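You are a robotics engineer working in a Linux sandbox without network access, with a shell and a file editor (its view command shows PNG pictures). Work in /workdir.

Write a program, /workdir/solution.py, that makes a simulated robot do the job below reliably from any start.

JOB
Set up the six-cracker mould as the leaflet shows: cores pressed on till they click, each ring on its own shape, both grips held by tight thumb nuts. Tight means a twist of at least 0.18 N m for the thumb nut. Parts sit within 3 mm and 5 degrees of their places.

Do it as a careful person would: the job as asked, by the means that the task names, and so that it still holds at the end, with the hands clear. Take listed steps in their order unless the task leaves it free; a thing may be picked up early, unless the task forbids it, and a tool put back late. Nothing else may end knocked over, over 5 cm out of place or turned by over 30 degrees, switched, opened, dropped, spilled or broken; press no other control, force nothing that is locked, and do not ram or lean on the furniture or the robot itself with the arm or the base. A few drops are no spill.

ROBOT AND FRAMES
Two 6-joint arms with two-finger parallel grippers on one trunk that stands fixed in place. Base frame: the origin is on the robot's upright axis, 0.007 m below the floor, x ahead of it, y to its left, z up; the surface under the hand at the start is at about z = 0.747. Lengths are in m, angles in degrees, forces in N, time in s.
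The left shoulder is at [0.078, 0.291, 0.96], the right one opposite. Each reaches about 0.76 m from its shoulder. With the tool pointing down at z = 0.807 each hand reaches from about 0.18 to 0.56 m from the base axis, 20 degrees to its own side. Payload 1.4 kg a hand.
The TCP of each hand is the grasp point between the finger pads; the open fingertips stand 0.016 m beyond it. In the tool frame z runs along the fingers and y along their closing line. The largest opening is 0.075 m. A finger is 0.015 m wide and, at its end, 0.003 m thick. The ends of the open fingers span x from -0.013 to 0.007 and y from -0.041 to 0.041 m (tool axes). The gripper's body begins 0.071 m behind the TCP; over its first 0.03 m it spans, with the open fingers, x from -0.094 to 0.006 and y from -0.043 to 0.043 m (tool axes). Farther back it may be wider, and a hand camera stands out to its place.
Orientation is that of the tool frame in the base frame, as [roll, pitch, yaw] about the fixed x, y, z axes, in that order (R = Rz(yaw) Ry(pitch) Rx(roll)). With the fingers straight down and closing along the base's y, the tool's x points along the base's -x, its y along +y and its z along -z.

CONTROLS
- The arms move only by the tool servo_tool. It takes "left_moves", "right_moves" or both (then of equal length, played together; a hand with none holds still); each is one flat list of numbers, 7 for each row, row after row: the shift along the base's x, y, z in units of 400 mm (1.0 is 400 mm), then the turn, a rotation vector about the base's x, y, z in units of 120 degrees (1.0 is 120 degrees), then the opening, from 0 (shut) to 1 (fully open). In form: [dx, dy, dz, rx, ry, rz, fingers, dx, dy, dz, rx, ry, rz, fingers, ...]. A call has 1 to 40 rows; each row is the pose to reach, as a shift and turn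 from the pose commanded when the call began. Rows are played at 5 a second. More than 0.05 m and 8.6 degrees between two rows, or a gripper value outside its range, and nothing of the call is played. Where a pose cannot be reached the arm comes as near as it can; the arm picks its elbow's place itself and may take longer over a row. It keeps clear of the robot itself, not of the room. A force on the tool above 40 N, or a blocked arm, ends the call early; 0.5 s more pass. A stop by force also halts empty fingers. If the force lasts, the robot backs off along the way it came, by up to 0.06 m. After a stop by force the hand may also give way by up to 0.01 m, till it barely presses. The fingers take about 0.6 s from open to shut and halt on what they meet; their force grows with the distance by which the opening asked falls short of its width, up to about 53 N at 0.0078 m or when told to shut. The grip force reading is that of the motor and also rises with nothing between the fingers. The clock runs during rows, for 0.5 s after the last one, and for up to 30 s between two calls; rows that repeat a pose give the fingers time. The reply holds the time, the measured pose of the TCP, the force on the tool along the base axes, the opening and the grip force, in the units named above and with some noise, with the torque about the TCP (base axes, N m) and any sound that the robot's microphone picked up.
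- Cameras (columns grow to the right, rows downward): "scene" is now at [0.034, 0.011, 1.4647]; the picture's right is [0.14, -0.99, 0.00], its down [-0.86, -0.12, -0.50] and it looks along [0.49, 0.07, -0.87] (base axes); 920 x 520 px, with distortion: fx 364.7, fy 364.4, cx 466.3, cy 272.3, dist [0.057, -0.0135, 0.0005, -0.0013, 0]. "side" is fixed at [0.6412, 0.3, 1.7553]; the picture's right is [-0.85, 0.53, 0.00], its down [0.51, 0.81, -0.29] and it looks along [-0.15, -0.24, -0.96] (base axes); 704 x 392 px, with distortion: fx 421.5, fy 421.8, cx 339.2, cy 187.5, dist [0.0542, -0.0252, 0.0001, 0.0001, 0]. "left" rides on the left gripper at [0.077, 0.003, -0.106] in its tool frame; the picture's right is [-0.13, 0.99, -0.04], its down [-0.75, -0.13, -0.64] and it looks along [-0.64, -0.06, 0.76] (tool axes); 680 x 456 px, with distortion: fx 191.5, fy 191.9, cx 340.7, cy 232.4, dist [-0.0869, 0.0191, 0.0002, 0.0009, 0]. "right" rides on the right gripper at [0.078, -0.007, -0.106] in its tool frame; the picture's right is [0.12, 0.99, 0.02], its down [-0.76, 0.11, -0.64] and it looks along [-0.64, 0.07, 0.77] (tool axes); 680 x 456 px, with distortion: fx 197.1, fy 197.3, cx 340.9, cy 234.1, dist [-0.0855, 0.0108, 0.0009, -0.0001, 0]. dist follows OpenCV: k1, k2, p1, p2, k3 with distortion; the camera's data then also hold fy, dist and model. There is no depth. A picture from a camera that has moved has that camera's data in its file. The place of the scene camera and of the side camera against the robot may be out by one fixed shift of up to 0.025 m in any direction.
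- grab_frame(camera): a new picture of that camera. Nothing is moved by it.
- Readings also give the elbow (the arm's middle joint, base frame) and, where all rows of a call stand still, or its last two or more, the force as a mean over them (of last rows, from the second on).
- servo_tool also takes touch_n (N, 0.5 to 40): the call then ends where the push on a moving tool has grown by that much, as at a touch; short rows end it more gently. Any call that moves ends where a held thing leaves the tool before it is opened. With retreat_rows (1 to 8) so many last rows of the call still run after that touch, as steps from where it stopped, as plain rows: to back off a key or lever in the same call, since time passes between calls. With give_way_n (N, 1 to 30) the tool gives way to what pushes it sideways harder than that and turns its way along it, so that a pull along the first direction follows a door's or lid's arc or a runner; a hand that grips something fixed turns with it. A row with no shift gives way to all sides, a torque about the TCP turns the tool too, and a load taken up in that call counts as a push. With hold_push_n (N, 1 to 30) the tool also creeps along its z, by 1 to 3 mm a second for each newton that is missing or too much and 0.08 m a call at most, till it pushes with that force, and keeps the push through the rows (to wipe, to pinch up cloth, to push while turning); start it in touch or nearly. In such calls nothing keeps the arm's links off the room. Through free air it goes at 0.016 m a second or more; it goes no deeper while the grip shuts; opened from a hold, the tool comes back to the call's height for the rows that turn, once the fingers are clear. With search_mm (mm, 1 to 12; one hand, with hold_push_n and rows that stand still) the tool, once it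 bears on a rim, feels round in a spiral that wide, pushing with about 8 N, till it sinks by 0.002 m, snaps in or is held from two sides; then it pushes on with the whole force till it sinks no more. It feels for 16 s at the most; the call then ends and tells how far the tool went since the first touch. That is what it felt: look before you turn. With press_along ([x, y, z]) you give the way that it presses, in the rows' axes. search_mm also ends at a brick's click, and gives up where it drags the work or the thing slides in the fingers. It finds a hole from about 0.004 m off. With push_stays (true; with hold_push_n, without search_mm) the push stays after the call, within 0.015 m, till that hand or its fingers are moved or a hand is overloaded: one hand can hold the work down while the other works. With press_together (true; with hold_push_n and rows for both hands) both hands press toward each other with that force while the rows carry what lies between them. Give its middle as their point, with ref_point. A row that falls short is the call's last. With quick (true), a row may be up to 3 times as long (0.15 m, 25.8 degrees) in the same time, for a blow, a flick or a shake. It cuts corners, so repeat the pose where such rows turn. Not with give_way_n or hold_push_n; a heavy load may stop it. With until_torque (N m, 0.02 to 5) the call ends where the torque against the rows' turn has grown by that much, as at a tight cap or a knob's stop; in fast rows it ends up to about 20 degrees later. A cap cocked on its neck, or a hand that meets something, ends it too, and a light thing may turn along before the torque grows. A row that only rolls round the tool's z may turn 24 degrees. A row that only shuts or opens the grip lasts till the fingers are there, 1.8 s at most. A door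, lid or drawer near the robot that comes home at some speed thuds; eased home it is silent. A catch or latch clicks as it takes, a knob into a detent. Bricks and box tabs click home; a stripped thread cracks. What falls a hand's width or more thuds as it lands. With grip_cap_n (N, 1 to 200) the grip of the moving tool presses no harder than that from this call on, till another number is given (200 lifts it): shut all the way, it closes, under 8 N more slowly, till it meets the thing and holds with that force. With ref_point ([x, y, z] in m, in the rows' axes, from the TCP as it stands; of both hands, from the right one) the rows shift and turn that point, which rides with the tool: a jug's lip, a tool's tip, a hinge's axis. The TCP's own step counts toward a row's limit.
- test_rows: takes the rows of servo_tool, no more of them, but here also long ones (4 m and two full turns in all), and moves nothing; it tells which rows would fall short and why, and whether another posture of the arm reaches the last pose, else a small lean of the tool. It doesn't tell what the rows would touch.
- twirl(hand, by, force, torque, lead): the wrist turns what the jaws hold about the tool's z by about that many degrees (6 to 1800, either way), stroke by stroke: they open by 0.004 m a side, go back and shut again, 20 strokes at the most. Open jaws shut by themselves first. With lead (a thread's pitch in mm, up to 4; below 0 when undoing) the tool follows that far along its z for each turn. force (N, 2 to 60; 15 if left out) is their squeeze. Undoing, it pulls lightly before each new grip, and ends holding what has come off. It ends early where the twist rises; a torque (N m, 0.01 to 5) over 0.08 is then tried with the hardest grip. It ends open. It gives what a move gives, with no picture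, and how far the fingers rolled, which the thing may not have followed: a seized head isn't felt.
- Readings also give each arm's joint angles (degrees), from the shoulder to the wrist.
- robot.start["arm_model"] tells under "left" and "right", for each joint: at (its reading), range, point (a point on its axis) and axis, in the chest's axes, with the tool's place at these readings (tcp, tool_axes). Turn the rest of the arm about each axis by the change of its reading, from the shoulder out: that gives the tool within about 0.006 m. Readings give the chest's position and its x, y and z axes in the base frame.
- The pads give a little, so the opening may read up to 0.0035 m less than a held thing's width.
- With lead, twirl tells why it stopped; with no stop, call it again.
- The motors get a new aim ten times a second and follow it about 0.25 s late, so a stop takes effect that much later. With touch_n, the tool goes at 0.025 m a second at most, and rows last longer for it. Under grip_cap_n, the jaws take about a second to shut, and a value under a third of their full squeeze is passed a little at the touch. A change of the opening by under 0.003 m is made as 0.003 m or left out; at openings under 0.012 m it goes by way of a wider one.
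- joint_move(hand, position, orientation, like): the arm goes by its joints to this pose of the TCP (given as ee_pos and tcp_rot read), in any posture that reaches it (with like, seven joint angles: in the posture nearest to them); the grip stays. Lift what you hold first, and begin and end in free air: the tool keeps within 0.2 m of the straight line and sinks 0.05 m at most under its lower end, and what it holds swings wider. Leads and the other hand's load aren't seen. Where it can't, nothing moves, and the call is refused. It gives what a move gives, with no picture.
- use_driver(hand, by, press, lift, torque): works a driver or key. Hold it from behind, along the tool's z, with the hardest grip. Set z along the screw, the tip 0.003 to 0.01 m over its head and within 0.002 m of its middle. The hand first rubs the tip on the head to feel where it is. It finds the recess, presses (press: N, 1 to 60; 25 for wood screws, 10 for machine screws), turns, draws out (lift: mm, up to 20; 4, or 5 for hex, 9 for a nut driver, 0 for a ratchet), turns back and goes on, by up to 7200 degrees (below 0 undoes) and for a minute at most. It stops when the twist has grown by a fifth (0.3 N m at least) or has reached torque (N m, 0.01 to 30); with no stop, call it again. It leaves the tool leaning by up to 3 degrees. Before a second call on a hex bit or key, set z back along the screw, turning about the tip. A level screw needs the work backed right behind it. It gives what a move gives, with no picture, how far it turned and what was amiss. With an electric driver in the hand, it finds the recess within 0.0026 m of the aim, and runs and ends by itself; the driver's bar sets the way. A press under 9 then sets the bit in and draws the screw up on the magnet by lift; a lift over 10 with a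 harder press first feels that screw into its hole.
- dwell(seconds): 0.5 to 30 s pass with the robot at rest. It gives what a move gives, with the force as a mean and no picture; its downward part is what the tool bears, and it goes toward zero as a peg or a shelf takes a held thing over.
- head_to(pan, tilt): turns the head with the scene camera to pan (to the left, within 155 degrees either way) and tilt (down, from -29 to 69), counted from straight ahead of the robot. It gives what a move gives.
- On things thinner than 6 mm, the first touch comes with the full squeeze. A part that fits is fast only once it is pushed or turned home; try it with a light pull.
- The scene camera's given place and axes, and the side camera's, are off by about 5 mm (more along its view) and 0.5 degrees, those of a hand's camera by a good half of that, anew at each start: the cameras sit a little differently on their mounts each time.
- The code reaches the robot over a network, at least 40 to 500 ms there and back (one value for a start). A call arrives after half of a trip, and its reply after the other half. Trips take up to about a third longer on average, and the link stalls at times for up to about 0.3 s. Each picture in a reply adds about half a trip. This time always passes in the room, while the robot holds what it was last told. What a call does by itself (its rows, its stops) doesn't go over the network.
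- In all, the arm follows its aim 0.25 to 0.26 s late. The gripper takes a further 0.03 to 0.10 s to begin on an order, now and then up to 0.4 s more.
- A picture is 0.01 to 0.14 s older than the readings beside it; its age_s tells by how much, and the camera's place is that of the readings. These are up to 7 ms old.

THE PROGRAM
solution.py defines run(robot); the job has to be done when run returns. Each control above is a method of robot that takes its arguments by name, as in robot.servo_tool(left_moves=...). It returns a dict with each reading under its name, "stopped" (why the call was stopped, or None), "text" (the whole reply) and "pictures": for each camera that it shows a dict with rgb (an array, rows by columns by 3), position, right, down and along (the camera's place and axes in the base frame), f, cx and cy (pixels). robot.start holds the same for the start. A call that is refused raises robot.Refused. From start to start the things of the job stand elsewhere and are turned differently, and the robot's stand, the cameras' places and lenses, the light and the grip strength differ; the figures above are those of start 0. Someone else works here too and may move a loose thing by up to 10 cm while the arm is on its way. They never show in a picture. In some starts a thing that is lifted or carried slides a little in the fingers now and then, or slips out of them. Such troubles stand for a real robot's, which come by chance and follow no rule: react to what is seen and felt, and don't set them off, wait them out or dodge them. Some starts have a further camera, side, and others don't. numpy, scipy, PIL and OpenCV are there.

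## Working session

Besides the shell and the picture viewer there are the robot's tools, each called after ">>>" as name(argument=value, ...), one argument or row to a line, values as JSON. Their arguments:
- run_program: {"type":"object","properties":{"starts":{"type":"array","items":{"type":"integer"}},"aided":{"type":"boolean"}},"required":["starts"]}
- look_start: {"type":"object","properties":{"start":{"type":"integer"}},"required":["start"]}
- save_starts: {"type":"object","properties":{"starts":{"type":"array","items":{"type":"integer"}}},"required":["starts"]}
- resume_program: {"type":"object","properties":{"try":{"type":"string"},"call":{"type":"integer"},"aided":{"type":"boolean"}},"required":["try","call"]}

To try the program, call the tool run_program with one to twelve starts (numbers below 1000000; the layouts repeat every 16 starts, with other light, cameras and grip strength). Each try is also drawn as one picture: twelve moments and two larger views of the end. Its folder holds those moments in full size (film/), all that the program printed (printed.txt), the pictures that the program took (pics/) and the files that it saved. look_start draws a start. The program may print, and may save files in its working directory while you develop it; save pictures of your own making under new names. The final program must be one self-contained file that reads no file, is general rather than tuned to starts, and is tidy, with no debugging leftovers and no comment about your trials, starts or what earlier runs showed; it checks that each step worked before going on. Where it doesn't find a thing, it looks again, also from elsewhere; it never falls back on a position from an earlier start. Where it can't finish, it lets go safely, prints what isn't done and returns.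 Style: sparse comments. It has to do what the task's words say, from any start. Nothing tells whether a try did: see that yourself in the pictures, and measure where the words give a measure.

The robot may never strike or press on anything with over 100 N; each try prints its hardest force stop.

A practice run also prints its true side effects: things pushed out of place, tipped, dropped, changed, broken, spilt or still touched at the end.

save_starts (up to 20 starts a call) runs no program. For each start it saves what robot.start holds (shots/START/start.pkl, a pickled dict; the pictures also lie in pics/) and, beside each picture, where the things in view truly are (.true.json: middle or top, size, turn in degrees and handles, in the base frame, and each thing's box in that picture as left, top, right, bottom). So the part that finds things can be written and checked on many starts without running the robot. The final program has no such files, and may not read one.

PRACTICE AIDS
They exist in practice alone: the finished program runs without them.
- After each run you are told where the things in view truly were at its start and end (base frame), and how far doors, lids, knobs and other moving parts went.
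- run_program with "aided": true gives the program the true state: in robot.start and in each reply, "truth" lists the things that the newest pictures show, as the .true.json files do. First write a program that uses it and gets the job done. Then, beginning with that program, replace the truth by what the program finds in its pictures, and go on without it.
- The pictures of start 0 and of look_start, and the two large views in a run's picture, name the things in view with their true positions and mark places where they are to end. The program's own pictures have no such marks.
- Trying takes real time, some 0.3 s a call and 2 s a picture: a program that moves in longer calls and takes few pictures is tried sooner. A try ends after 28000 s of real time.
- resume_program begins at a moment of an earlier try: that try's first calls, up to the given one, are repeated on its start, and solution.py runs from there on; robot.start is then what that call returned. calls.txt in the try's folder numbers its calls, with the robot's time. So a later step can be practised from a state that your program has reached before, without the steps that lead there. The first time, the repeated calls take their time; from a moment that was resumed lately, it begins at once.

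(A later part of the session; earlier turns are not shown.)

```bash
cd /workdir && cat dev/src/c_parts.py dev/src/d_arm.py
```

```text
# ---------------------------------------------------------------- the parts, at their nominal size

PAD_PLACES = [("green", 0.040, 0.078), ("pink", 0.040, 0.0), ("yellow", 0.040, -0.078),
              ("yellow", -0.040, 0.078), ("pink", -0.040, 0.0), ("green", -0.040, -0.078)]
SIDES = {"green": 4, "pink": 6, "yellow": 32}
PAD_WIDTH = {"green": 0.0408, "pink": 0.0429, "yellow": 0.0444}
PAD_TURN = {"green": 0.0, "pink": np.pi / 6, "yellow": 0.0}
RING_WIDTH = {"green": 0.052, "pink": 0.054, "yellow": 0.0566}
PLATE_TOP, PLATE_FOOT, PIN_TOP, STUD_TOP, STUD_Y, DOWEL_X = -0.007, -0.022, 0.012, 0.025, 0.146, 0.045
BOARD_THICKNESS, NUT_TRAVEL = 0.009, 0.005
FIRM_TWIST = 0.28  # beyond the joints' friction: well over the 0.18 N m asked for
COUNTS = {"grip": 2, "green": 2, "pink": 2, "yellow": 2, "nut": 2, "core": 6}
SYMMETRY = {"grip": 180, "green": 90, "pink": 60}
SMALL = ("core", "nut")


def part_shape(kind, k):
    """A loose part about its middle, as it stands in the mould. A core's hole and a nut's collar are at the lower end."""
    if kind == "core":
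        return [Prism("white", 24, k * 0.018, k * -0.013, k * 0.013, bevel=k * 0.0022)]
    if kind == "nut":
        return [Prism("yellow", 24, k * 0.026, k * -0.0028, k * 0.0087, bevel=k * 0.0013)]
    if kind == "grip":
        return [Prism("brown", 4, k * 0.130, k * -0.010, k * 0.010, length=k * 0.036)]
    return [Prism(kind, SIDES[kind], k * RING_WIDTH[kind], k * -0.010, k * 0.010, k * 0.0027, turn=PAD_TURN[kind])]


def plate_shape(k):
    return [Prism("white", 4, k * 0.17, k * PLATE_FOOT, k * PLATE_TOP, length=k * 0.32)]


def pad_tops(k):
    """The coloured tops, in the plate's frame: origin between them, x away from the robot."""
    return [Prism(c, SIDES[c], k * PAD_WIDTH[c], 0, 0, centre=(k * x, k * y), turn=PAD_TURN[c]) for c, x, y in PAD_PLACES]


def plate_fittings(k):
    """What stands on the plate: pads, pins, dowels and studs."""
    posts = [(x, y, PIN_TOP) for _, x, y in PAD_PLACES]
    posts += [(x, y, PIN_TOP if x else STUD_TOP) for x in (-DOWEL_X, 0, DOWEL_X) for y in (-STUD_Y, STUD_Y)]
    return pad_tops(k) + [Prism("white", 8, k * 0.006, 0, k * top, centre=(k * x, k * y)) for x, y, top in posts]


class Part:
    """A part to be put in. It is inspected once it is known which way up it lies, and verified once a hand has seen it."""

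    def __init__(self, kind, k, T, failures=0):
        self.kind, self.shape, self.T = kind, part_shape(kind, k), T
        self.body = self.shape[0]
        self.half_height = k * 0.0075 if kind == "nut" else self.body.high
        self.half_width = self.body.offsets.min()
        self.bulk = self.body.points * [1, 1, 0] + np.sign(self.body.points) * self.half_height * UP
        self.pinch = UP * (0.0105 - self.half_height if kind == "nut" else 0.003)
        self.overhang = 0.002 * (kind == "nut")
        self.azimuths = rad(np.arange(0, 360, SYMMETRY.get(kind, 15)))
        self.small = kind in SMALL
        self.seat, self.inspected, self.verified, self.failures = None, not self.small, False, failures

    @property
    def middle(self):
        return self.T[:3, 3]

    @property
    def lying(self):
        return abs(self.T[2, 2]) < 0.5

    @property
    def upright(self):
        return self.T[2, 2] >= 0.5

    @property
    def points(self):
        return apply(self.T, self.bulk)

    def width(self, by_ends=False):
        return 2 * (self.half_height if by_ends else self.half_width)

    def distance(self, point):
        point = apply(inv(self.T), point)
        return max(*(self.body.normals @ point - self.body.offsets), abs(point[2]) - self.half_height)

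    def attitudes(self):
        """The ways in which it may rest, as far as is known."""
        if not self.inspected:
            return [np.eye(3)] + [rot_z(a) @ rot_y(np.pi / 2) for a in rad(np.arange(0, 180, 15))]
        if not self.small:
            return [rot_z(a) for a in rad(np.arange(0, SYMMETRY.get(self.kind, 1), 5 if self.kind == "grip" else 10))]
        if self.lying:
            return [rot_z(angle_of(self.T[:, 2]) + a) @ rot_y(np.pi / 2) for a in rad(np.arange(-45, 46, 15))]
        return [rot_x(0 if self.upright else np.pi)] + [self.T[:3, :3]] * int(abs(self.T[2, 2]) < 0.98)

    def settle(self, level):
        """It has been left on a surface, where it rocks onto its nearest face."""
        if self.lying:
            R, height = rot_z(angle_of(self.T[:, 2])) @ rot_y(np.pi / 2), self.half_width
        else:
            R, height = rot_z(yaw_of(self.T)), self.half_height
        self.T, self.inspected = pose([*self.middle[:2], level + height], R), not self.small

    def __str__(self):
        return self.kind + " ring" * (self.kind in SIDES)


class Seat:
    """Where a part goes on the plate. It meets its pin, pad or stud at entry above that, and is clear of all at clear."""

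    def __init__(self, kind, k, place, entry, clear):
        self.kind, self.place, self.entry, self.clear = kind, pose(k * np.array(place)), k * entry, k * clear
        self.part, self.done = None, False
        self.small = kind in SMALL
        self.sunk = 0.55 * self.entry if self.small else 0.0026
        steps = 0.0012 * np.array([0, 0, 0, 1, -1, 0, 2, -2, 3, -3])
        self.tries = 0.6 * np.r_[0, steps, steps] if kind == "nut" else steps

    @property
    def finished(self):
        """Whether there is nothing more to do here: the part is home, or it is in and has been tried often enough."""
        return self.done or self.part is not None and self.part.failures > 3

    def vacate(self):
        self.part.seat, self.part.inspected = None, not self.small
        self.part, self.done = None, False

    def hand_for(self, plate, T, hold):
        """The hand pose near T at which a part, held so, is in this seat."""
        goal = plate @ self.place
        off = inv(goal) @ T @ hold
        if tilt_of(off) > rad(14):
            raise Trouble(f"a {self.kind} has turned in the fingers")
        turn = np.cross(off[:3, 2], UP) - UP * (wrap(yaw_of(off), rad(SYMMETRY[self.kind])) if self.kind in SYMMETRY else 0)
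        R = rot(goal[:3, :3] @ turn) @ T[:3, :3]
        return pose(goal[:3, 3] - R @ hold[:3, 3], R)

    def __str__(self):
        x, y = np.sign(self.place[:2, 3]).astype(int)
        return f"{['', 'far ', 'near '][x]}{['middle', 'left', 'right'][y]} {self.kind}{' ring' * (self.kind in SIDES)}"


def leaflet_steps(k):
    return [[Seat("core", k, (x, y, 0.013), 0.0098, 0.010) for _, x, y in PAD_PLACES],
            [Seat(colour, k, (x, y, 0.003), 0.007, 0.033) for colour, x, y in PAD_PLACES],
            [Seat("grip", k, (0, y, 0.003), 0.031, 0.032) for y in (STUD_Y, -STUD_Y)],
            [Seat("nut", k, (0, y, 0.0258), 0.0064, 0.007) for y in (STUD_Y, -STUD_Y)]]


def darkest_spot(view, T, spots, inner, outer):
    """The spot at which circles of the inner radii are darkest against those of the outer ones, and by what share."""
    circle = heading(rad(np.arange(0, 360, 20)))
    hole, rim = (np.log(view.sample(view.rgb, view.project(apply(T, spots[:, None] + np.vstack([r * circle for r in radii]))))[..., 1] + 5)
                 for radii in (inner, outer))
    depth = np.minimum(rim, np.percentile(rim, 30, axis=1, keepdims=True)).mean(1) - hole.mean(1)
    return spots[depth.argmax()], 1 - np.exp(-depth.max())


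def squareness(view, part):
    """How squarely a camera looks at the nearer end of a part."""
    eye = apply(inv(part.T), view.eye)
    return (abs(eye[2]) - part.half_height) / norm(eye)


def is_reversed(view, part):
    """Whether a part's ends are the other way round than thought. A nut's bore shows farther out on the collar's side."""
    end, r = np.sign(apply(inv(part.T), view.eye)[2]), part.half_width
    if part.kind == "nut":
        spots = end * np.arange(0.003, 0.011, 0.0004)[:, None] * UP
        measure = abs(darkest_spot(view, part.T @ pose(part.body.centre), spots, (0.001, 0.002), (0.0055,))[0][2]) / (0.52 * r)
    else:
        measure = darkest_spot(view, part.T, disc(0.003, 0.0007, [end * part.half_height]), (0.1 * r, 0.22 * r), (0.65 * r,))[1] / 0.25
    note('  hole', part, 'tilt %.0f cos %.2f measure %.2f' % (deg(tilt_of(part.T)), squareness(view, part), measure))  # dev
    return (measure > 1) == (end > 0)


def find_bore(view, nut, T):
    """A nut's pose, shifted across the line of sight to where its bore shows."""
    spot, darkness = darkest_spot(view, T, disc(0.006, 0.0005, [nut.half_height]), (0.001, 0.002), (0.0055,))
    spots = apply(T, disc(0.005, 0.0003) + spot)
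    light = view.sample(view.rgb, view.project(spots))[:, 1]
    dark, bright = np.percentile(light, (10, 65))
    sight = np.average(spots, 0, np.clip(0.7 - (light - dark) / (bright - dark + 1), 1e-6, 0.4)) - view.eye
    mouth = apply(T, nut.half_height * UP) - view.eye
    return shifted(T, sight * norm(mouth) / norm(sight) - mouth), darkness


def find_plate(view, z, k, slack, others=()):
    """Pose of the plate from any two of its pads, or None. slack: how wrong the camera's pose may be, about 0.1 to 1."""
    shape, spots = pad_tops(k), {}
    for colour in SIDES:
        centres, areas = view.blobs(colour, 25)
        places = view.on_level(centres, z) if len(centres) else np.zeros((0, 3))
        spots[colour] = [p for p, a in zip(places, areas) if 0.1 < a * (view.pixel_size(p) / 0.04) ** 2 < 4]
    guesses = []
    for (c1, *p1), (c2, *p2) in itertools.combinations(PAD_PLACES, 2):
        model = k * np.array([p1 + [0], p2 + [0]])
        for a, b in itertools.product(spots[c1], spots[c2]):
            stretch = norm(b - a) / norm(model[1] - model[0])
            R = rot_z(angle_of(b - a) - angle_of(model[1] - model[0]))
            if abs(stretch - 1) < 0.1 + 0.25 * slack and R[0, 0] > 0:
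                origin = (a + b) / 2 - stretch * R @ model.mean(0)
                pads = [(c, origin + stretch * k * R @ [x, y, 0]) for c, x, y in PAD_PLACES]
                support = sum(max([0] + [1 - norm(p - s) / 0.025 for s in spots[c]]) for c, p in pads)
                guesses.append((support, pose(view.eye + (origin - view.eye) / stretch, R)))
    sigma = [0.05, 0.05, 0.05, 0.08 * slack, 0.08 * slack, 0.2]
    reaches = (10, 7, 5, 3, 2) if slack > 0.5 else (5, 3, 2)
    fits = [Fit([view], shape, T, sigma, others, reaches) for support, T in sorted(guesses, key=lambda g: -g[0])[:3] if support > 2.4]
    best = max(fits, key=lambda f: f.share, default=None)
    return best if best and best.share > 0.35 else None


# ---------------------------------------------------------------- arms

STIFFNESS = np.array([80.0, 80, 80, 10, 10, 10])
FULL_GAP = 0.075
SLIDING_LAG = rad([0.24, 0.8, 0.2, 0.2, 0.38, 0.34])
FINGER = np.array([(0.007, 0, 0.015), (-0.004, 0, 0.015), (0.007, 0.003, 0.015), (0.009, 0.022, -0.057),
                   (0.009, 0.023, -0.072), (0.009, 0, -0.072), (-0.06, 0, -0.07), (-0.06, 0.023, -0.07)])
PALM = np.array(list(itertools.product((0.008, -0.09), (-0.045, 0.045), (-0.068, -0.11))))
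WRIST_BLOCK = np.array(list(itertools.product((-0.012, -0.075), (-0.032, 0.032), (-0.10, -0.19))))


def weight_torques(q):
    """Rough torque of gravity on the pitching joints and the wrist."""
    upper, fore, hand = q[1], q[1] + q[2], q[1] + q[2] + q[3]
    wrist = 1.3 * np.sin(hand) - 0.07 * np.cos(hand)
    elbow = wrist + 4.1 * np.sin(fore - 0.24)
    return np.array([0, elbow + 7 * np.sin(upper), elbow, wrist, 0.5 * np.sin(q[4]) * np.cos(hand), 0])


def camera_pose(picture):
    u, _, v = np.linalg.svd(np.array([picture["right"], picture["down"], picture["along"]], float).T)
    return pose(picture["position"], u @ v)


def servo(paths, may_stop=False, **options):
    """Plays a list of joint aims for each of one or two arms."""
    arms = list(paths)
    paths = {arm: np.clip(paths[arm], JOINT_MIN + 0.005, JOINT_MAX - 0.005) for arm in arms}
    for first in range(0, len(paths[arms[0]]), 40):
        moves = {arm.name + "_moves": arm.rows(paths[arm][first:first + 40]) for arm in arms}
        reply = arms[0].robot.servo_tool(**moves, **options)
        fell_short = "out of reach" in reply["text"]
        for arm in arms:
            arm.aim = np.array(paths[arm][first:first + 40][-1])
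            arm.read(reply)
            if reply["stopped"] or fell_short:
                arm.aim, arm.aim_known = arm.q.copy(), False
        if fell_short:
            raise Trouble("a move fell short")
        if reply["stopped"]:
            if not may_stop:
                raise Trouble(reply["stopped"])
            break
    return reply


class Arm:
    """One arm. Its joints are soft: aim is what they are told, q what the motors read, tool where the hand truly is."""

    def __init__(self, robot, name):
        self.robot, self.name, self.side = robot, name, {"left": -1, "right": 1}[name]
        self.errors, self.lag = np.zeros(30), SLIDING_LAG.copy()
        self.held, self.hold, self.sounds = None, None, []
        self.read(robot.start)
        self.palette, self.mount = Palette(), inv(forward(self.side, self.q)) @ camera_pose(robot.start["pictures"][name])
        self.first_q, self.aim, self.aim_known = self.q, self.q.copy(), False
        self.opening = self.width = FULL_GAP

    def read(self, reply):
        def value(key):
            return np.array(reply[f"{self.name}_{key}"], float)

        q = rad(np.delete(value("joint angles"), 2) - [0, 0, 0, 0, 90, 0])
        T = pose(value("ee_pos"), Rotation.from_euler("xyz", value("tcp_rot"), degrees=True).as_matrix())
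        weight = np.array([10.0, 10, 10, 1, 1, 1])
        A = np.vstack([jacobian(self.side, q, T[:3, 3]) * weight[:, None], np.eye(6)])
        self.q = q + np.linalg.lstsq(A, np.r_[weight * difference(T, forward(self.side, q)), np.zeros(6)], rcond=None)[0]
        self.gap, self.twist = float(value("finger_gap")), value("torque")[2]
        self.sounds += [line for line in reply["text"].splitlines() if line.startswith("heard")]
        if self.held:
            self.held.T = self.tool @ self.hold

    @property
    def drive(self):
        return np.clip((self.aim - self.q) / rad(0.1), -1, 1)

    @property
    def camera_mount(self):
        return twisted(self.mount, self.errors[6:12])

    @property
    def root(self):
        return arm_root(self.side) + self.errors[24:27]

    @property
    def footing(self):
        """How the arm as a whole sits off its place on the trunk."""
        return pose(self.root, rot(self.errors[27:])) @ pose(-arm_root(self.side))

    def joint_error(self, q, drive):
        """True angles minus readings: offsets, backlash and bending under the arm's weight."""
        offset, _, backlash, bending, _ = self.errors.reshape(5, 6)
        return offset - backlash * drive + bending * weight_torques(q)

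    def true_pose(self, q, drive=0):
        return self.footing @ forward(self.side, q + self.joint_error(q, drive))

    @property
    def tool(self):
        return self.true_pose(self.q, self.drive)

    def pinch_jacobian(self, q):
        q = q + self.joint_error(q, 0)
        return jacobian(self.side, q, apply(forward(self.side, q), PINCH))[:3]

    def bearing(self, point):
        return angle_of(point[:3] - self.root)

    def distance(self, point):
        return norm((point[:3] - self.root)[:2])

    def spare(self, T, opening=0.0):
        """The angle left to the nearest joint limit at each of these poses; nearness to the robot's body counts likewise."""
        q = inverse(self.side, inv(self.footing) @ T) - self.errors[:6]
        joints = (np.minimum(q - JOINT_MIN, JOINT_MAX - q) * [1, 1, 0.5, 1, 1, 1]).min(-1)
        return np.nan_to_num(np.minimum(joints, 6 * body_clearance(self.side, q, opening)), nan=-1.0)

    def solve(self, T, drive=0):
        if self.spare(T) < rad(-2.5):
            raise Trouble("a pose is out of reach")
        q = inverse(self.side, inv(self.footing) @ T)
        return q - self.joint_error(q, drive)

    def rows(self, path):
        start = forward(self.side, self.aim)
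        steps = [difference(forward(self.side, q), start) for q in path]
        return [float(x) for d in steps for x in (*d[:3] / 0.4, *deg(d[3:]) / 120, self.opening / FULL_GAP)]

    def line(self, start, end, speed=0.2, least=1):
        """Joint aims from start to end, at up to speed metres a second and easing in and out."""
        poses = [forward(self.side, q) for q in np.linspace(start, end, 9)]
        steps = np.array([difference(b, a) for a, b in zip(poses, poses[1:])])
        length = 8 * max(norm(steps[:, :3], axis=1).max(), 0.3 * norm(steps[:, 3:], axis=1).max())
        count = max(int(np.ceil(1.25 * length / (0.2 * speed))), least)
        return [start + (t - 0.25 * np.sin(2 * np.pi * t) / (2 * np.pi)) * (end - start) for t in np.arange(1, count + 1) / count]

    def reset_aim(self):
        """After a stop the aim is unknown; a joint move to where the arm stands sets it anew."""
        if self.aim_known:
            return
        T = forward(self.side, self.q)
        try:
            reply = self.robot.joint_move(hand=self.name, position=T[:3, 3].tolist(),
                                          orientation=Rotation.from_matrix(T[:3, :3]).as_euler("xyz", degrees=True).tolist())
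        except self.robot.Refused:
            return
        self.aim, self.aim_known = self.q.copy(), not reply["stopped"]
        self.read(reply)

    def swing(self, *stations):
        self.reset_aim()
        servo({self: [q for a, b in zip((self.aim,) + stations, stations) for q in self.line(a, b)]})
        self.aim_known &= abs(self.aim - self.q).max() < rad(2.2)
        if not self.aim_known: note('  DESYNC', self.robot.n, deg(self.aim - self.q).round(1))  # dev

    def descent(self, q):
        """A step of the joints that lowers the pinch straight by 3 cm with every joint turning, so that none sticks."""
        J, step, give = self.pinch_jacobian(q), rad([1.0, 2.8, 2.3, 0, 0, 2.0]), np.array([0.01, 1, 1, 100, 100, 0.01])
        return step + give * (J.T @ np.linalg.solve(J * give @ J.T, -0.03 * UP - J @ step))

    def above(self, q, height):
        for _ in range(3):
            q = q - self.descent(q) * height / 0.09
        return q

    def land(self, T, height=0.03, free=False):
        """Comes down to a pose from straight above it, allowing for the joints' friction. free: it meets nothing there."""
        self.reset_aim()
        way = np.clip(self.descent(self.solve(T)) / (2 * self.lag), -1, 1)
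        goal = self.solve(T, way)
        path = self.line(self.aim, self.above(goal, height), 0.1, 2)
        path += [self.above(goal, h) + way * self.lag for h in np.linspace(height, 0, int(height / 0.0075 + 1.5))[1:]]
        servo({self: path})
        if free:
            self.lag = np.clip(self.lag + 0.15 * way * (goal - self.q), 0.4 * SLIDING_LAG, 1.8 * SLIDING_LAG)

    def rise(self, height):
        self.reset_aim()
        way = np.clip(self.descent(self.q) / (2 * self.lag), -1, 1)
        path = [self.above(self.q, h) - way * self.lag for h in np.linspace(0, height, int(height / 0.01 + 2))[1:]]
        servo({self: self.line(self.aim, path[0]) + path[1:]})

    def pushing(self, q, force):
        """The aim at which the arm, held up at q, pushes with this force."""
        return q + force @ self.pinch_jacobian(q) / STIFFNESS

    def bear(self, q, force, speed=0.1, may_stop=False):
        return servo({self: self.line(self.aim, self.pushing(q, -force * UP), speed, 3)}, may_stop)

    def wiggle(self, T, force):
        """Bears down lightly at T while it twists the held part to and fro and pushes it round with growing force."""
        middle, path = (T @ self.hold)[:3, 3], []
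        for i, size in enumerate(np.r_[np.linspace(0.2, 1, 26), 0.5, 0]):
            turn = pose(middle, rot_z(rad(3) * np.sin(np.pi * (i + 1) / 2))) @ pose(-middle)
            path.append(self.pushing(self.solve(turn @ T), force * size * heading(0.7 * i) - 2.5 * UP))
        servo({self: self.line(self.aim, path[0]) + path[1:]})

    def relax(self, opening=None):
        """Takes the load off what the hand touches, and then opens if told to."""
        self.reset_aim()
        servo({self: self.line(self.aim, self.q, 0.1, 2)})
        if opening:
            self.fingers(opening)

    def tracing(self, poses, force=0):
        """Aims that lead the hand through these poses against its friction."""
        qs = np.array([self.solve(T) for T in poses])
        ways = np.clip(np.gradient(qs, axis=0) / rad(0.1), -1, 1)
        path = [self.pushing(q, -force * UP) + way * self.lag for q, way in zip(qs, ways)]
        return self.line(self.aim, path[0]) + path[1:]

    def fingers(self, opening, force=200):
        self.opening = float(np.clip(opening, 0, FULL_GAP))
        servo({self: [self.aim] * 3}, grip_cap_n=force)

    @property
    def gripping(self):
        return self.gap > 0.0004 and abs(self.gap + 0.001 - self.width) < 0.0035

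    def clasp(self, width=None, force=200):
        """Shuts the fingers and tells whether they met something, of this width if one is given."""
        self.fingers(0, force)
        self.width = width or max(self.gap, 0.008)
        return self.gripping

    def shoot(self):
        """A picture and the readings that go with it. A hand that is still sliding is waited for."""
        for _ in range(4):
            picture, before = self.robot.grab_frame(camera=self.name)["pictures"][self.name], self.tool
            self.q = inverse(self.side, camera_pose(picture) @ inv(self.mount))
            if norm((self.tool - before)[:3, 3]) < 0.0025:
                break
        return picture, self.q, self.drive, self.gap

    def view(self, picture, q, drive, gap):
        tool = self.true_pose(q, drive)
        view = View(picture, tool @ self.camera_mount, self.palette)
        view.tool = tool
        for side in (-1, 1):
            view.hide(apply(tool, (FINGER + [0, gap / 2, 0]) * [1, side, 1]), 2)
        for block in (PALM, WRIST_BLOCK):
            view.hide(apply(tool, block), 4)
        return view

    def look(self):
        return self.view(*self.shoot())
```

```bash
cd /workdir && cat dev/src/e_calib.py dev/src/f_bench.py
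```

```text
# ---------------------------------------------------------------- self-calibration on the plate

FINGER_TIP = np.array([0.0039, 0.0011, 0.0147])
# An arm's errors, six each: joint offsets, the camera's mount, backlash, bending and the arm's footing.
ARM_MEAN = rad(np.r_[np.zeros(12), 0.09, 0, 0, 0, 0.04, 0, 0, 0, 0, 0.26, 0, 0, np.zeros(6)])
ARM_SIGMA = np.r_[rad([0.7, 0.4, 0.4, 3, 3, 3]), [0.003] * 3, rad([0.35] * 3), rad([0.1, 0.02, 0.02, 0.05, 0.1, 0.1]),
                  rad([0.001, 0.02, 0.05, 0.1, 0.15, 0.001]), [0.015] * 3, rad([0.4, 0.4, 0.001])]


def finger_tips(gap):
    return (FINGER_TIP + [0, gap / 2, 0]) * [[1, -1, 1], [1, 1, 1]]


def find_finger_tips(views, gap):
    """Pixels of the two open finger tips: they are what stays dark in all the views."""
    view, found = views[0], []
    for tip, root in zip(finger_tips(gap), finger_tips(gap + 0.008) - [0.004, 0, 0.033]):
        a, b = view.project(apply(view.tool, [tip, root]))
        unit = (a - b) / norm(a - b) * view.focal[0] / 200
        along, across = np.arange(-22, 16, 0.2), np.arange(-20, 20, 0.2)
        grid = a + along[:, None, None] * unit + across[:, None] * [-unit[1], unit[0]]
        patch = np.percentile([v.sample(v.rgb, grid)[..., 1] for v in views], 70, axis=0)
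        dark = patch < (np.percentile(patch[:40], 15) + np.median(patch[-50:])) / 2
        labels = cv2.connectedComponents(dark.astype(np.uint8))[1]
        finger = labels == np.bincount(labels[0], dark[0], 2).argmax()
        end = np.nonzero(finger.any(1))[0].max()
        if not 15 <= end < len(along) - 5:
            return None
        found.append(grid[end, int(round(np.nonzero(finger[end - 15:end + 1])[1].mean()))])
    return np.array(found)


class Sighting:
    """The plate as a hand's camera saw it, and the joint readings at that time."""

    def __init__(self, arm, shot, view, fit):
        self.arm, self.q, self.drive = arm, shot[1], shot[2]
        self.seen = inv(view.T) @ fit.T
        axes = np.kron(np.eye(2), view.T[:3, :3])
        lever = np.eye(6)
        lever[:3, 3:] = -np.cross(np.eye(3), self.seen[:3, 3])
        spread = np.linalg.inv(6 * axes.T @ fit.information @ axes + 1e-3 * np.eye(6))
        self.weight = np.linalg.inv(np.linalg.cholesky(spread + lever @ np.diag([5e-4] * 3 + [2e-3] * 3) ** 2 @ lever.T))

    def miss(self, plate, k):
        camera = self.arm.true_pose(self.q, self.drive) @ self.arm.camera_mount
        return self.weight @ difference(inv(camera) @ plate, pose(k * self.seen[:3, 3], self.seen[:3, :3]))


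def calibrate(sightings, tips, plate):
    """Fits the errors of the arms and their cameras; returns the plate's pose and the scale of the parts."""
    arms = list({s.arm: None for s in sightings})

    def misses(x, arm):
        arm.errors = x[5:].reshape(len(arms), -1)[arms.index(arm)]
        rows = [s.miss(pose(x[:3], rot_z(x[3])), x[4]) for s in sightings if s.arm is arm]
        rows.append((arm.true_pose(arm.first_q) - forward(arm.side, arm.first_q))[:3, 3] / 0.003)
        if arm in tips:
            lens, gap, pixels = tips[arm]
            rows.append((lens.project(apply(lens.T @ inv(arm.camera_mount), finger_tips(gap))) - pixels).ravel() / 0.5)
        return np.concatenate(rows)

    x = np.r_[plate[:3, 3], yaw_of(plate), 1.0, np.tile(ARM_MEAN, len(arms))]
    mean, stiffness = x.copy(), np.diag(np.r_[[0.1] * 5, np.tile(ARM_SIGMA, len(arms))] ** -2.0)
    for softness in (1000, 30, 8, 3, 3, 3):
        A, b = stiffness.copy(), stiffness @ (x - mean)
        for i, arm in enumerate(arms):
            own = np.r_[:5, 5 + i * len(ARM_SIGMA) + np.arange(len(ARM_SIGMA))]
            miss = misses(x, arm)
            J = np.stack([misses(x + 1e-6 * d, arm) - miss for d in np.eye(len(x))[own]], 1) / 1e-6
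            weight = 1 / (1 + (miss / softness) ** 2)
            A[np.ix_(own, own)] += J.T @ (J * weight[:, None])
            b[own] += J.T @ (weight * miss)
        x = x - np.linalg.solve(A, b)
    if max(np.median(abs(misses(x, arm))) for arm in arms) > 2:
        raise Trouble("the hands' cameras disagree with the joints")
    return pose(x[:3], rot_z(x[3])), x[4]


# ---------------------------------------------------------------- what lies where

MAP_CELL, MAP_SIZE = 0.0015, 700
FAINT, CLEAR = 0.3, 0.56  # merits of a fit


class Bench:
    """The plate, the board under it and the loose parts, as last seen."""

    def __init__(self, plate, k):
        self.plate, self.k, self.parts, self.phantoms = plate, k, [], []
        self.board, self.board_half = plate @ pose(k * np.array([-0.1, 0, PLATE_FOOT])), k * np.array([0.185, 0.275])
        self.home, self.strip, self.steps, self.search_afield = self.board, 0.0, leaflet_steps(k), False
        self.corner, self.clutter = self.board[:3, 3] - MAP_CELL * MAP_SIZE / 2, None

    @property
    def seats(self):
        return [seat for step in self.steps for seat in step]

    @property
    def loose(self):
        return [part for part in self.parts if part.seat is None]

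    @property
    def complete(self):
        return len(self.parts) == sum(COUNTS.values())

    @property
    def table(self):
        return self.board[2, 3] - self.k * BOARD_THICKNESS

    @property
    def drawn(self):
        return -(inv(self.home) @ self.board)[0, 3]

    def move_board(self, T):
        for part in self.loose:
            if norm((T - self.board)[:3, 3]) > 0.006 and self.inset(part.middle) > 0:
                part.T, part.verified = T @ inv(self.board) @ part.T, False
        self.board = T

    def move_plate(self, T):
        """Over more than a nudge, the board goes along with the plate."""
        before, self.plate = self.plate, pose([*T[:2, 3], self.plate[2, 3]], rot_z(yaw_of(T)))
        if norm((self.plate - before)[:3, 3]) > 0.015:
            self.move_board(self.plate @ inv(before) @ self.board)
        for seat in self.seats:
            if seat.part:
                seat.part.T = self.plate @ seat.place

    def inset(self, X):
        """How far inside the board's edge these points are."""
        return (self.board_half - abs(apply(inv(self.board), X)[..., :2])).min(-1)

    def over_plate(self, X, margin=0.0):
        return (abs(apply(inv(self.plate), X)[..., :2]) < self.k * np.array([0.085, 0.16]) + margin).all(-1)

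    def on_brink(self, point, may_roll=False):
        """Whether a thing here lies on the strip of table before the board, at the board's near edge, or may roll there."""
        return apply(inv(self.board), point)[0] + self.board_half[0] < (0.045 if may_roll else 0.008)

    def on_top(self, point):
        """Whether a point is over the board or the table, and not over the plate or the floor."""
        return not self.over_plate(point) and (self.inset(point) > -0.005 or apply(inv(self.home), point)[0] > -self.board_half[0] - self.strip)

    def level(self, X):
        return np.where(self.inset(X) < 0, self.table, self.board[2, 3])

    def board_corners(self, margin=0.0):
        return apply(self.board, [(*(self.board_half + margin) * s, 0) for s in ((1, 1), (-1, 1), (-1, -1), (1, -1))])

    def solids(self, but=None):
        return [(plate_shape(self.k), self.plate)] + [(p.shape, p.T) for p in self.parts if p is not but]

    def landmarks(self):
        """What shows where the plate is: its bare pads, and the rings and grips that sit on it."""
        rings, grips = self.steps[1:3]
        shape = [pad for pad, seat in zip(pad_tops(self.k), rings) if not seat.done]
        return shape + [seat.part.body.filled(seat.place[:3, 3]) for seat in rings + grips if seat.done]

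    def fit_plate(self, view, sigma, reaches, start=None):
        others = [(p.shape, p.T) for p in self.parts if not (p.seat and p.seat.done) or p.seat.small]
        fit = Fit([view], self.landmarks(), self.plate if start is None else start, sigma, others, reaches)
        snap(view, [(self.landmarks(), fit.T)], f'plate {fit.count} {fit.found:.2f}')  # dev
        return fit

    def track_plate(self, view):
        """Finds the plate again near where it was."""
        poses = [self.plate @ pose(R=rot_z(a)) for a in rad(np.arange(-12, 13, 2))]
        start = search([view], self.landmarks(), poses, 0.04)[0][1]
        fit = self.fit_plate(view, [0.01, 0.01, 1e-5, 1e-5, 1e-5, 0.05], (3, 2, 2), start)
        if fit.merit < 0.25:
            fit = find_plate(view, self.plate[2, 3], self.k, 0.15)
        if not fit:
            raise Trouble("the plate is not to be seen")
        note('plate', mm(difference(fit.T, self.plate)), round(fit.merit, 2))  # dev
        self.move_plate(fit.T)

    def learn_colours(self, views):
        """Sets a camera's white by the grey plate, and its other colours by the things found so far."""
        def pixels(X):
            return np.vstack([v.sample(v.rgb, v.project(X))[v.sees(v.project(X))] for v in views])

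        def field(xs, ys, z):
            return pixels(apply(self.plate, self.k * np.array(list(itertools.product(xs, ys, [z])))))

        def hue(rgb):
            return np.median(chroma(rgb, palette.white), 0)

        palette = views[0].palette
        grey = field(np.linspace(-0.07, 0.07, 9), (-0.12, -0.039, 0.039, 0.12), PLATE_TOP)
        palette.white = np.median((grey + 1) / (grey.mean(1, keepdims=True) + 1), 0).astype(np.float32)
        wood = chroma(field(np.linspace(-0.26, -0.095, 35), np.linspace(-0.22, 0.22, 70), PLATE_FOOT), palette.white)
        board = np.median(wood, 0)
        wood = wood[wood[:, 1] > 0.5 * board[1]]
        grip = np.median(wood[wood[:, 0] > np.percentile(wood[:, 0], 92)], 0)
        around = field(np.linspace(-0.35, 0.2, 40), np.linspace(-0.35, 0.35, 40), PLATE_FOOT)
        table = hue(around[chroma(around, palette.white).sum(1) < -0.35])
        palette.colours.update(board=np.array([0.85 * board, 1.15 * board]), table=np.array([0.8 * table, 1.3 * table]),
                               yellow=np.array(COLOURS["yellow"]), brown=np.maximum(grip, board + [0.15, -0.15]) + [(0, 0), (0.25, 0.05)])
        for colour in ("brown", *SIDES):
            rgb = [np.zeros((0, 3))]
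            for view, part in itertools.product(views, [p for p in self.parts if p.body.colour == colour]):
                X, out, _ = outline(view, part.shape, part.T, self.solids(part))
                X = X - 0.004 * out / norm(out, axis=1, keepdims=True)
                at = view.project(apply(part.T, X if part.body.wall else np.vstack([X, X / 2])))
                rgb.append(view.sample(view.rgb, at)[view.sees(at)])
            rgb = np.vstack(rgb)
            if len(rgb) > 30:
                purity = chroma(rgb, palette.white) @ (np.mean(COLOURS[colour], 0) - np.mean(COLOURS["board"], 0))
                rgb = rgb[purity > np.percentile(purity, 30 if colour in SIDES else 10)]
                shades = [hue(third) for third in np.array_split(rgb[np.argsort(rgb.sum(1))], 3)]
                pads = [field((x - 0.012, x + 0.012), (y - 0.012, y + 0.012), 0) for c, x, y in PAD_PLACES if c == colour]
                palette.colours[colour] = np.array(shades + [hue(np.vstack(pads))] if pads else [1.2 * shades[0]] + shades)
        brass = board + (0.0, 0.6) * (palette.colours["yellow"][-2] - board) - (0.04, 0)
        palette.colours["yellow"] = np.vstack([palette.colours["yellow"], brass])
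        palette.update()
        for view in views:
            view.repaint()

    def find_board(self, view):
        """Finds where the table shows behind the plate, before it, and to both sides alike."""
        bounds = []
        for axis, signs, start, span in ((0, [1], 0.05, (-0.24, 0.24)), (0, [-1], 0.18, (-0.24, 0.24)), (1, [1, -1], 0.2, (-0.22, 0.06))):
            steps = np.arange(start, start + 0.22, 0.002)
            grid = np.full((len(steps), 80, 3), self.k * PLATE_FOOT)
            grid[..., axis], grid[..., 1 - axis] = steps[:, None] * np.resize(signs, 80), np.linspace(*span, 80)
            at = view.project(apply(self.plate, grid))
            table = (view.sample(view.likeness("table"), at) * view.sees(at)).sum(1) / (view.sees(at).sum(1) + 1)
            bounds.append(steps[table > 0.5 * table.max()][[0, -1]])
        (far, _), (near, edge), (side, _) = bounds
        self.board, self.board_half = self.plate @ pose([(far - near) / 2, 0, self.k * PLATE_FOOT]), np.array([(far + near) / 2, side])
        self.fit_board(view, 0.03, 0.0003)
        self.home, self.strip = self.board, edge - near + 0.005

    def fit_board(self, view, size_sigma=1e-5, side_sigma=0.003):
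        """Fits the board's rectangle to where it borders on the table."""
        view.maps["wood"] = 1 - view.likeness("table")
        T, half = self.board, self.board_half
        for reach in (9, 6, 3, 2):
            shape = [Prism("wood", 4, 2 * half[0], -self.k * BOARD_THICKNESS, 0, length=2 * half[1])]
            X, at, across = find_edges(view, outline(view, shape, T, self.solids()), T, reach)

            def misses(d):
                moved = apply(T @ pose([*d[:2], 0], rot_z(d[2])), X * [*(1 + d[3:] / half), 1])
                return np.r_[((view.project(moved) - at) * across).sum(1), d[:3] / [0.03, side_sigma, 0.03], d[3:] / size_sigma]

            d = least_squares(misses, np.zeros(5), loss="soft_l1", f_scale=0.3, x_scale="jac").x
            T, half = T @ pose([*d[:2], 0], rot_z(d[2])), half + d[3:]
        self.move_board(T)
        self.board_half = half

    def resting(self, view, part, pixel, R):
        """The pose of a part that rests, turned by R, with its middle at this pixel."""
        height = part.half_height if abs(R[2, 2]) > 0.5 else part.half_width
        beyond = -self.inset(view.on_level(pixel, self.board[2, 3] + height)[0]) / part.half_width
        drop = self.k * BOARD_THICKNESS * np.interp(beyond + 0.8 * (part.kind == "core" and beyond > 0), (0, 0.9, 1.2), (0, 0.5, 1))
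        return pose(view.on_level(pixel, self.board[2, 3] + height - drop)[0], R)

    def may_tilt(self, part, T):
        """A part lies flat unless it is on the plate or astride the board's edge."""
        inset = self.inset(T[:3, 3])
        astride = -0.045 < inset < 0.018 if part.kind in SIDES else inset < 0.005 and self.inset(apply(T, part.body.points)).max() > -0.005
        return astride or self.over_plate(T[:3, 3])

    def rest_sigma(self, part, T, views):
        tilted = self.may_tilt(part, T)
        height, tilt = (0.0025 if len(views) > 1 else 0.0004) + 0.0012 * tilted, 0.2 if tilted else 0.003
        return [0.01, 0.01, height, tilt, tilt, 0.5]

    def match(self, views, part, pixel, radius):
        """The best fit of a part near this pixel of the first view. A nut seldom rests on its rim."""
        others, height_known = self.solids(part), part.verified and (part.inspected or self.over_plate(part.middle))
        poses = [pose(part.middle, R) if height_known else self.resting(views[0], part, pixel, R) for R in part.attitudes()]
        close = views[0].pixel_size(poses[0][:3, 3]) < 0.0015
        if close and part.kind == "nut" and abs(poses[0][2, 2]) > 0.5 and self.may_tilt(part, poses[0]):
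            poses += [poses[0] @ pose(R=rot(tilt * heading(a))) for tilt in rad([20, 40]) for a in rad(np.arange(0, 360, 30))]
        found = search(views, part.shape, poses, radius, others)
        fits = []
        for lying in (False, True):
            for score, T in [f for f in found if (abs(f[1][2, 2]) < 0.5) == lying][:1]:
                if score > (0.12 if part.verified else 0.2):
                    fits.append(Fit(views, part.shape, T, self.rest_sigma(part, T, views), others, (4, 3, 2) if close else (2, 2)))
        for fit in fits if close and part.kind == "core" else []:  # in the shade it is nearly as brown as the board
            edges = np.mean([crispness(view, outline(view, part.shape, fit.T, others, 1.5), fit.T) for view in views])
            fit.merit = max(fit.merit, (fit.merit + edges) / 2 - 0.1)
        return max(fits, key=lambda f: f.merit - 0.15 * (part.kind == "nut" and abs(f.T[2, 2]) < 0.5), default=None)

    def align(self, view, point):
        """Shifts the parts round a point together to where this camera sees them, then fits each."""
        near = [part for part in self.loose if part.T is not None and norm(part.middle - point) < part.body.radius + 0.085]
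        shifts = disc(0.012, 0.0015)
        scores = -5 * norm(shifts, axis=1)
        for part in near:
            scores += contrast(view, outline(view, part.shape, part.T, self.solids(part), 4), part.T, shifts, 2.5)[0]
        note('  align', len(near), mm(shifts[scores.argmax()]))  # dev
        for part in near:
            part.T = shifted(part.T, shifts[scores.argmax()])
        for part in near:
            if part.inspected:
                fit = Fit([view], part.shape, part.T, [0.002, 0.002, 1e-4, 1e-3, 1e-3, 0.1], self.solids(part), (3, 2))
                part.T = fit.T if fit.merit > 0.55 else part.T

    def unhidden(self, view, shape, T):
        return len(outline(view, shape, T, self.solids())[0]) / len(outline(view, shape, T)[0])

    def detect(self, view, kind, margin):
        """Fits of this kind of part to all that the known things leave unexplained."""
        part, fits = Part(kind, self.k, None), []
        free = view.cover(self.board_corners(margin), 0) & (view.blind == 0) & (view.likeness(part.body.colour) > (0.7 if kind == "core" else 0.5))
        for shape, T in self.solids():
            free &= ~view.cover(apply(T, shape[0].points), 1)
        for grain in (6, 3, 3, 3):
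            known = len(fits)
            solid = free.astype(np.uint8)
            if kind == "nut":  # its top may gleam white
                solid = cv2.morphologyEx(solid, cv2.MORPH_CLOSE, np.ones((7, 7), np.uint8))
            if not part.body.wall:
                solid = cv2.morphologyEx(solid, cv2.MORPH_OPEN, np.ones((grain, grain), np.uint8))
            for left, top, width, height, area in cv2.connectedComponentsWithStats(solid)[2][1:]:
                pixel = (left + (width - 1) / 2, top + (height - 1) / 2)
                size = view.pixel_size(view.on_level(pixel, self.board[2, 3])[0])
                if area * size ** 2 < 0.2 * part.body.radius * part.half_width:
                    continue
                fit = self.match([view], part, pixel, min(abs(size * max(width, height) / 2 - part.body.radius) + 0.008, 0.07))
                apart = fit and all(norm(fit.T[:3, 3] - other.T[:3, 3]) > 1.6 * part.half_width for other in fits + self.parts)
                if apart and fit.merit > FAINT and self.on_top(fit.T[:3, 3]) and self.unhidden(view, part.shape, fit.T) > 0.5:
                    fits.append(fit)
                    free &= ~view.mask(apply(fit.T, part.body.points), 1)
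                else:
                    free[top:top + height, left:left + width] &= width * height > 2500
            if len(fits) == known and grain == 3:
                break
        return fits

    def missing(self, kind):
        return COUNTS[kind] - sum(part.kind == kind for part in self.parts)

    def vain_looks(self, point):
        return sum(norm(point - place) < 0.015 for place in self.phantoms)

    def doubts(self, point):
        """What speaks against a part being here: a hand has not found it, or it would be off the board, and far from the robot at that."""
        return self.vain_looks(point) + int(self.inset(point) < 0) + 2 * int(self.inset(point) < -0.01 and not self.on_brink(point))

    def add_missing(self, view, margin, least=FAINT, expected=()):
        """Much looks faintly like a small part, so at first only a clear, an expected or a likely one is believed."""
        for kind in COUNTS:
            fits = self.detect(view, kind, margin) if self.missing(kind) else []
            for fit in sorted(fits, key=lambda f: 0.1 * self.doubts(f.T[:3, 3]) * (f.merit < CLEAR) - f.merit):
                part = Part(kind, self.k, fit.T, self.vain_looks(fit.T[:3, 3]))
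                likely = self.search_afield or not part.small or kind == "nut" and self.doubts(part.middle) < 2
                likely |= any(old.kind == kind and old.distance(part.middle) < 0.004 for old in expected)
                if self.missing(kind) and (fit.merit > CLEAR or likely and fit.merit > least + 0.15 * part.failures):
                    self.parts.append(part)
                    self.parts[-1].merit = fit.merit  # dev

    def dismiss(self, part):
        self.parts.remove(part)
        self.phantoms.append(part.middle)

    def weed(self, view):
        """Dismisses what the head took for a part, if it does not show in this picture from near by."""
        for part in self.loose:
            if not part.verified and norm(part.middle - view.eye) < 0.3 and view.sees(view.project(part.points)).all():
                fit = self.match([view], part, view.project(part.middle), 0.015)
                if not fit or fit.merit < FAINT:
                    note('  weeded', part, mm(part.middle), fit and fit.merit)  # dev
                    self.dismiss(part)

    def survey(self, view):
        """Finds the loose parts anew. What a hand has seen from near by stands unless this picture tells otherwise."""
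        before = [part for part in self.loose if view.sees(view.project(part.points)).mean() > 0.5]
        self.parts = [part for part in self.parts if part not in before]
        self.add_missing(view, 0.05, expected=before)
        if self.search_afield:
            self.add_missing(view, 0.16, 0.45)
        found = self.loose
        for old, new in sorted(itertools.product(before, found), key=lambda pair: norm(pair[0].middle - pair[1].middle)):
            if old in before and new in found and old.kind == new.kind and norm(old.middle - new.middle) < 0.013:
                before.remove(old)
                found.remove(new)
                self.parts[self.parts.index(new)] = old
                old.inspected &= not old.lying
                if not old.verified or not old.inspected:
                    old.T = new.T
        for old in sorted(before, key=lambda p: -min([1] + [norm(p.middle - new.middle) for new in found if new.kind == p.kind])):
            old.inspected = not old.small
            if self.missing(old.kind):
                self.parts.append(old)

    def map_clutter(self, view):
        """What is not bare table counts as low where it lies beside the board, and as tall where it is large and behind it."""
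        X = np.dstack([np.moveaxis(np.indices((MAP_SIZE, MAP_SIZE)), 0, -1) * MAP_CELL + self.corner[:2],
                       np.full((MAP_SIZE, MAP_SIZE), self.table)])
        known = view.cover(self.board_corners(0.004), 1)
        for shape, T in self.solids():
            known |= view.mask(apply(T, shape[0].points), 3)
        taken = (view.sample(np.maximum(view.likeness("table"), known), view.project(X)) < 0.5).astype(np.uint8)
        depth = apply(inv(self.board), X)[..., 0] / self.board_half[0]
        remote = self.inset(X) < -0.035
        for part in self.loose:
            remote &= norm((X - part.middle)[..., :2], axis=-1) > part.body.radius + np.where(depth > 1, 0.065, 0.025)
        low = (cv2.morphologyEx(taken, cv2.MORPH_OPEN, np.ones((5, 5))) > 0) & (depth > -1)
        tall = (cv2.morphologyEx(taken, cv2.MORPH_OPEN, np.ones((25, 25))) > 0) & (depth > 0.7)
        trunk = (abs(X) < TRUNK_CORNER).all(-1)
        self.clutter = self.table + np.select([tall, trunk, low, remote & (depth > -1)], [0.3, 0.09, 0.045, 0.025])

    def relief(self, but=None):
        """The height of the highest thing over each cell of the map."""
        bodies = [self.board_corners()] + [part.points for part in self.parts if part is not but]
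        bodies += [apply(self.plate, prism.points) for prism in plate_shape(self.k) + plate_fittings(self.k)]
        heights = np.zeros((MAP_SIZE, MAP_SIZE))
        for X in sorted(bodies, key=lambda X: X[:, 2].max()):
            hull = cv2.convexHull(((X - self.corner)[:, 1::-1] / MAP_CELL).round().astype(np.int32))
            cv2.fillConvexPoly(heights, hull, round(X[:, 2].max(), 3))
        return np.maximum(heights, self.clutter)
```

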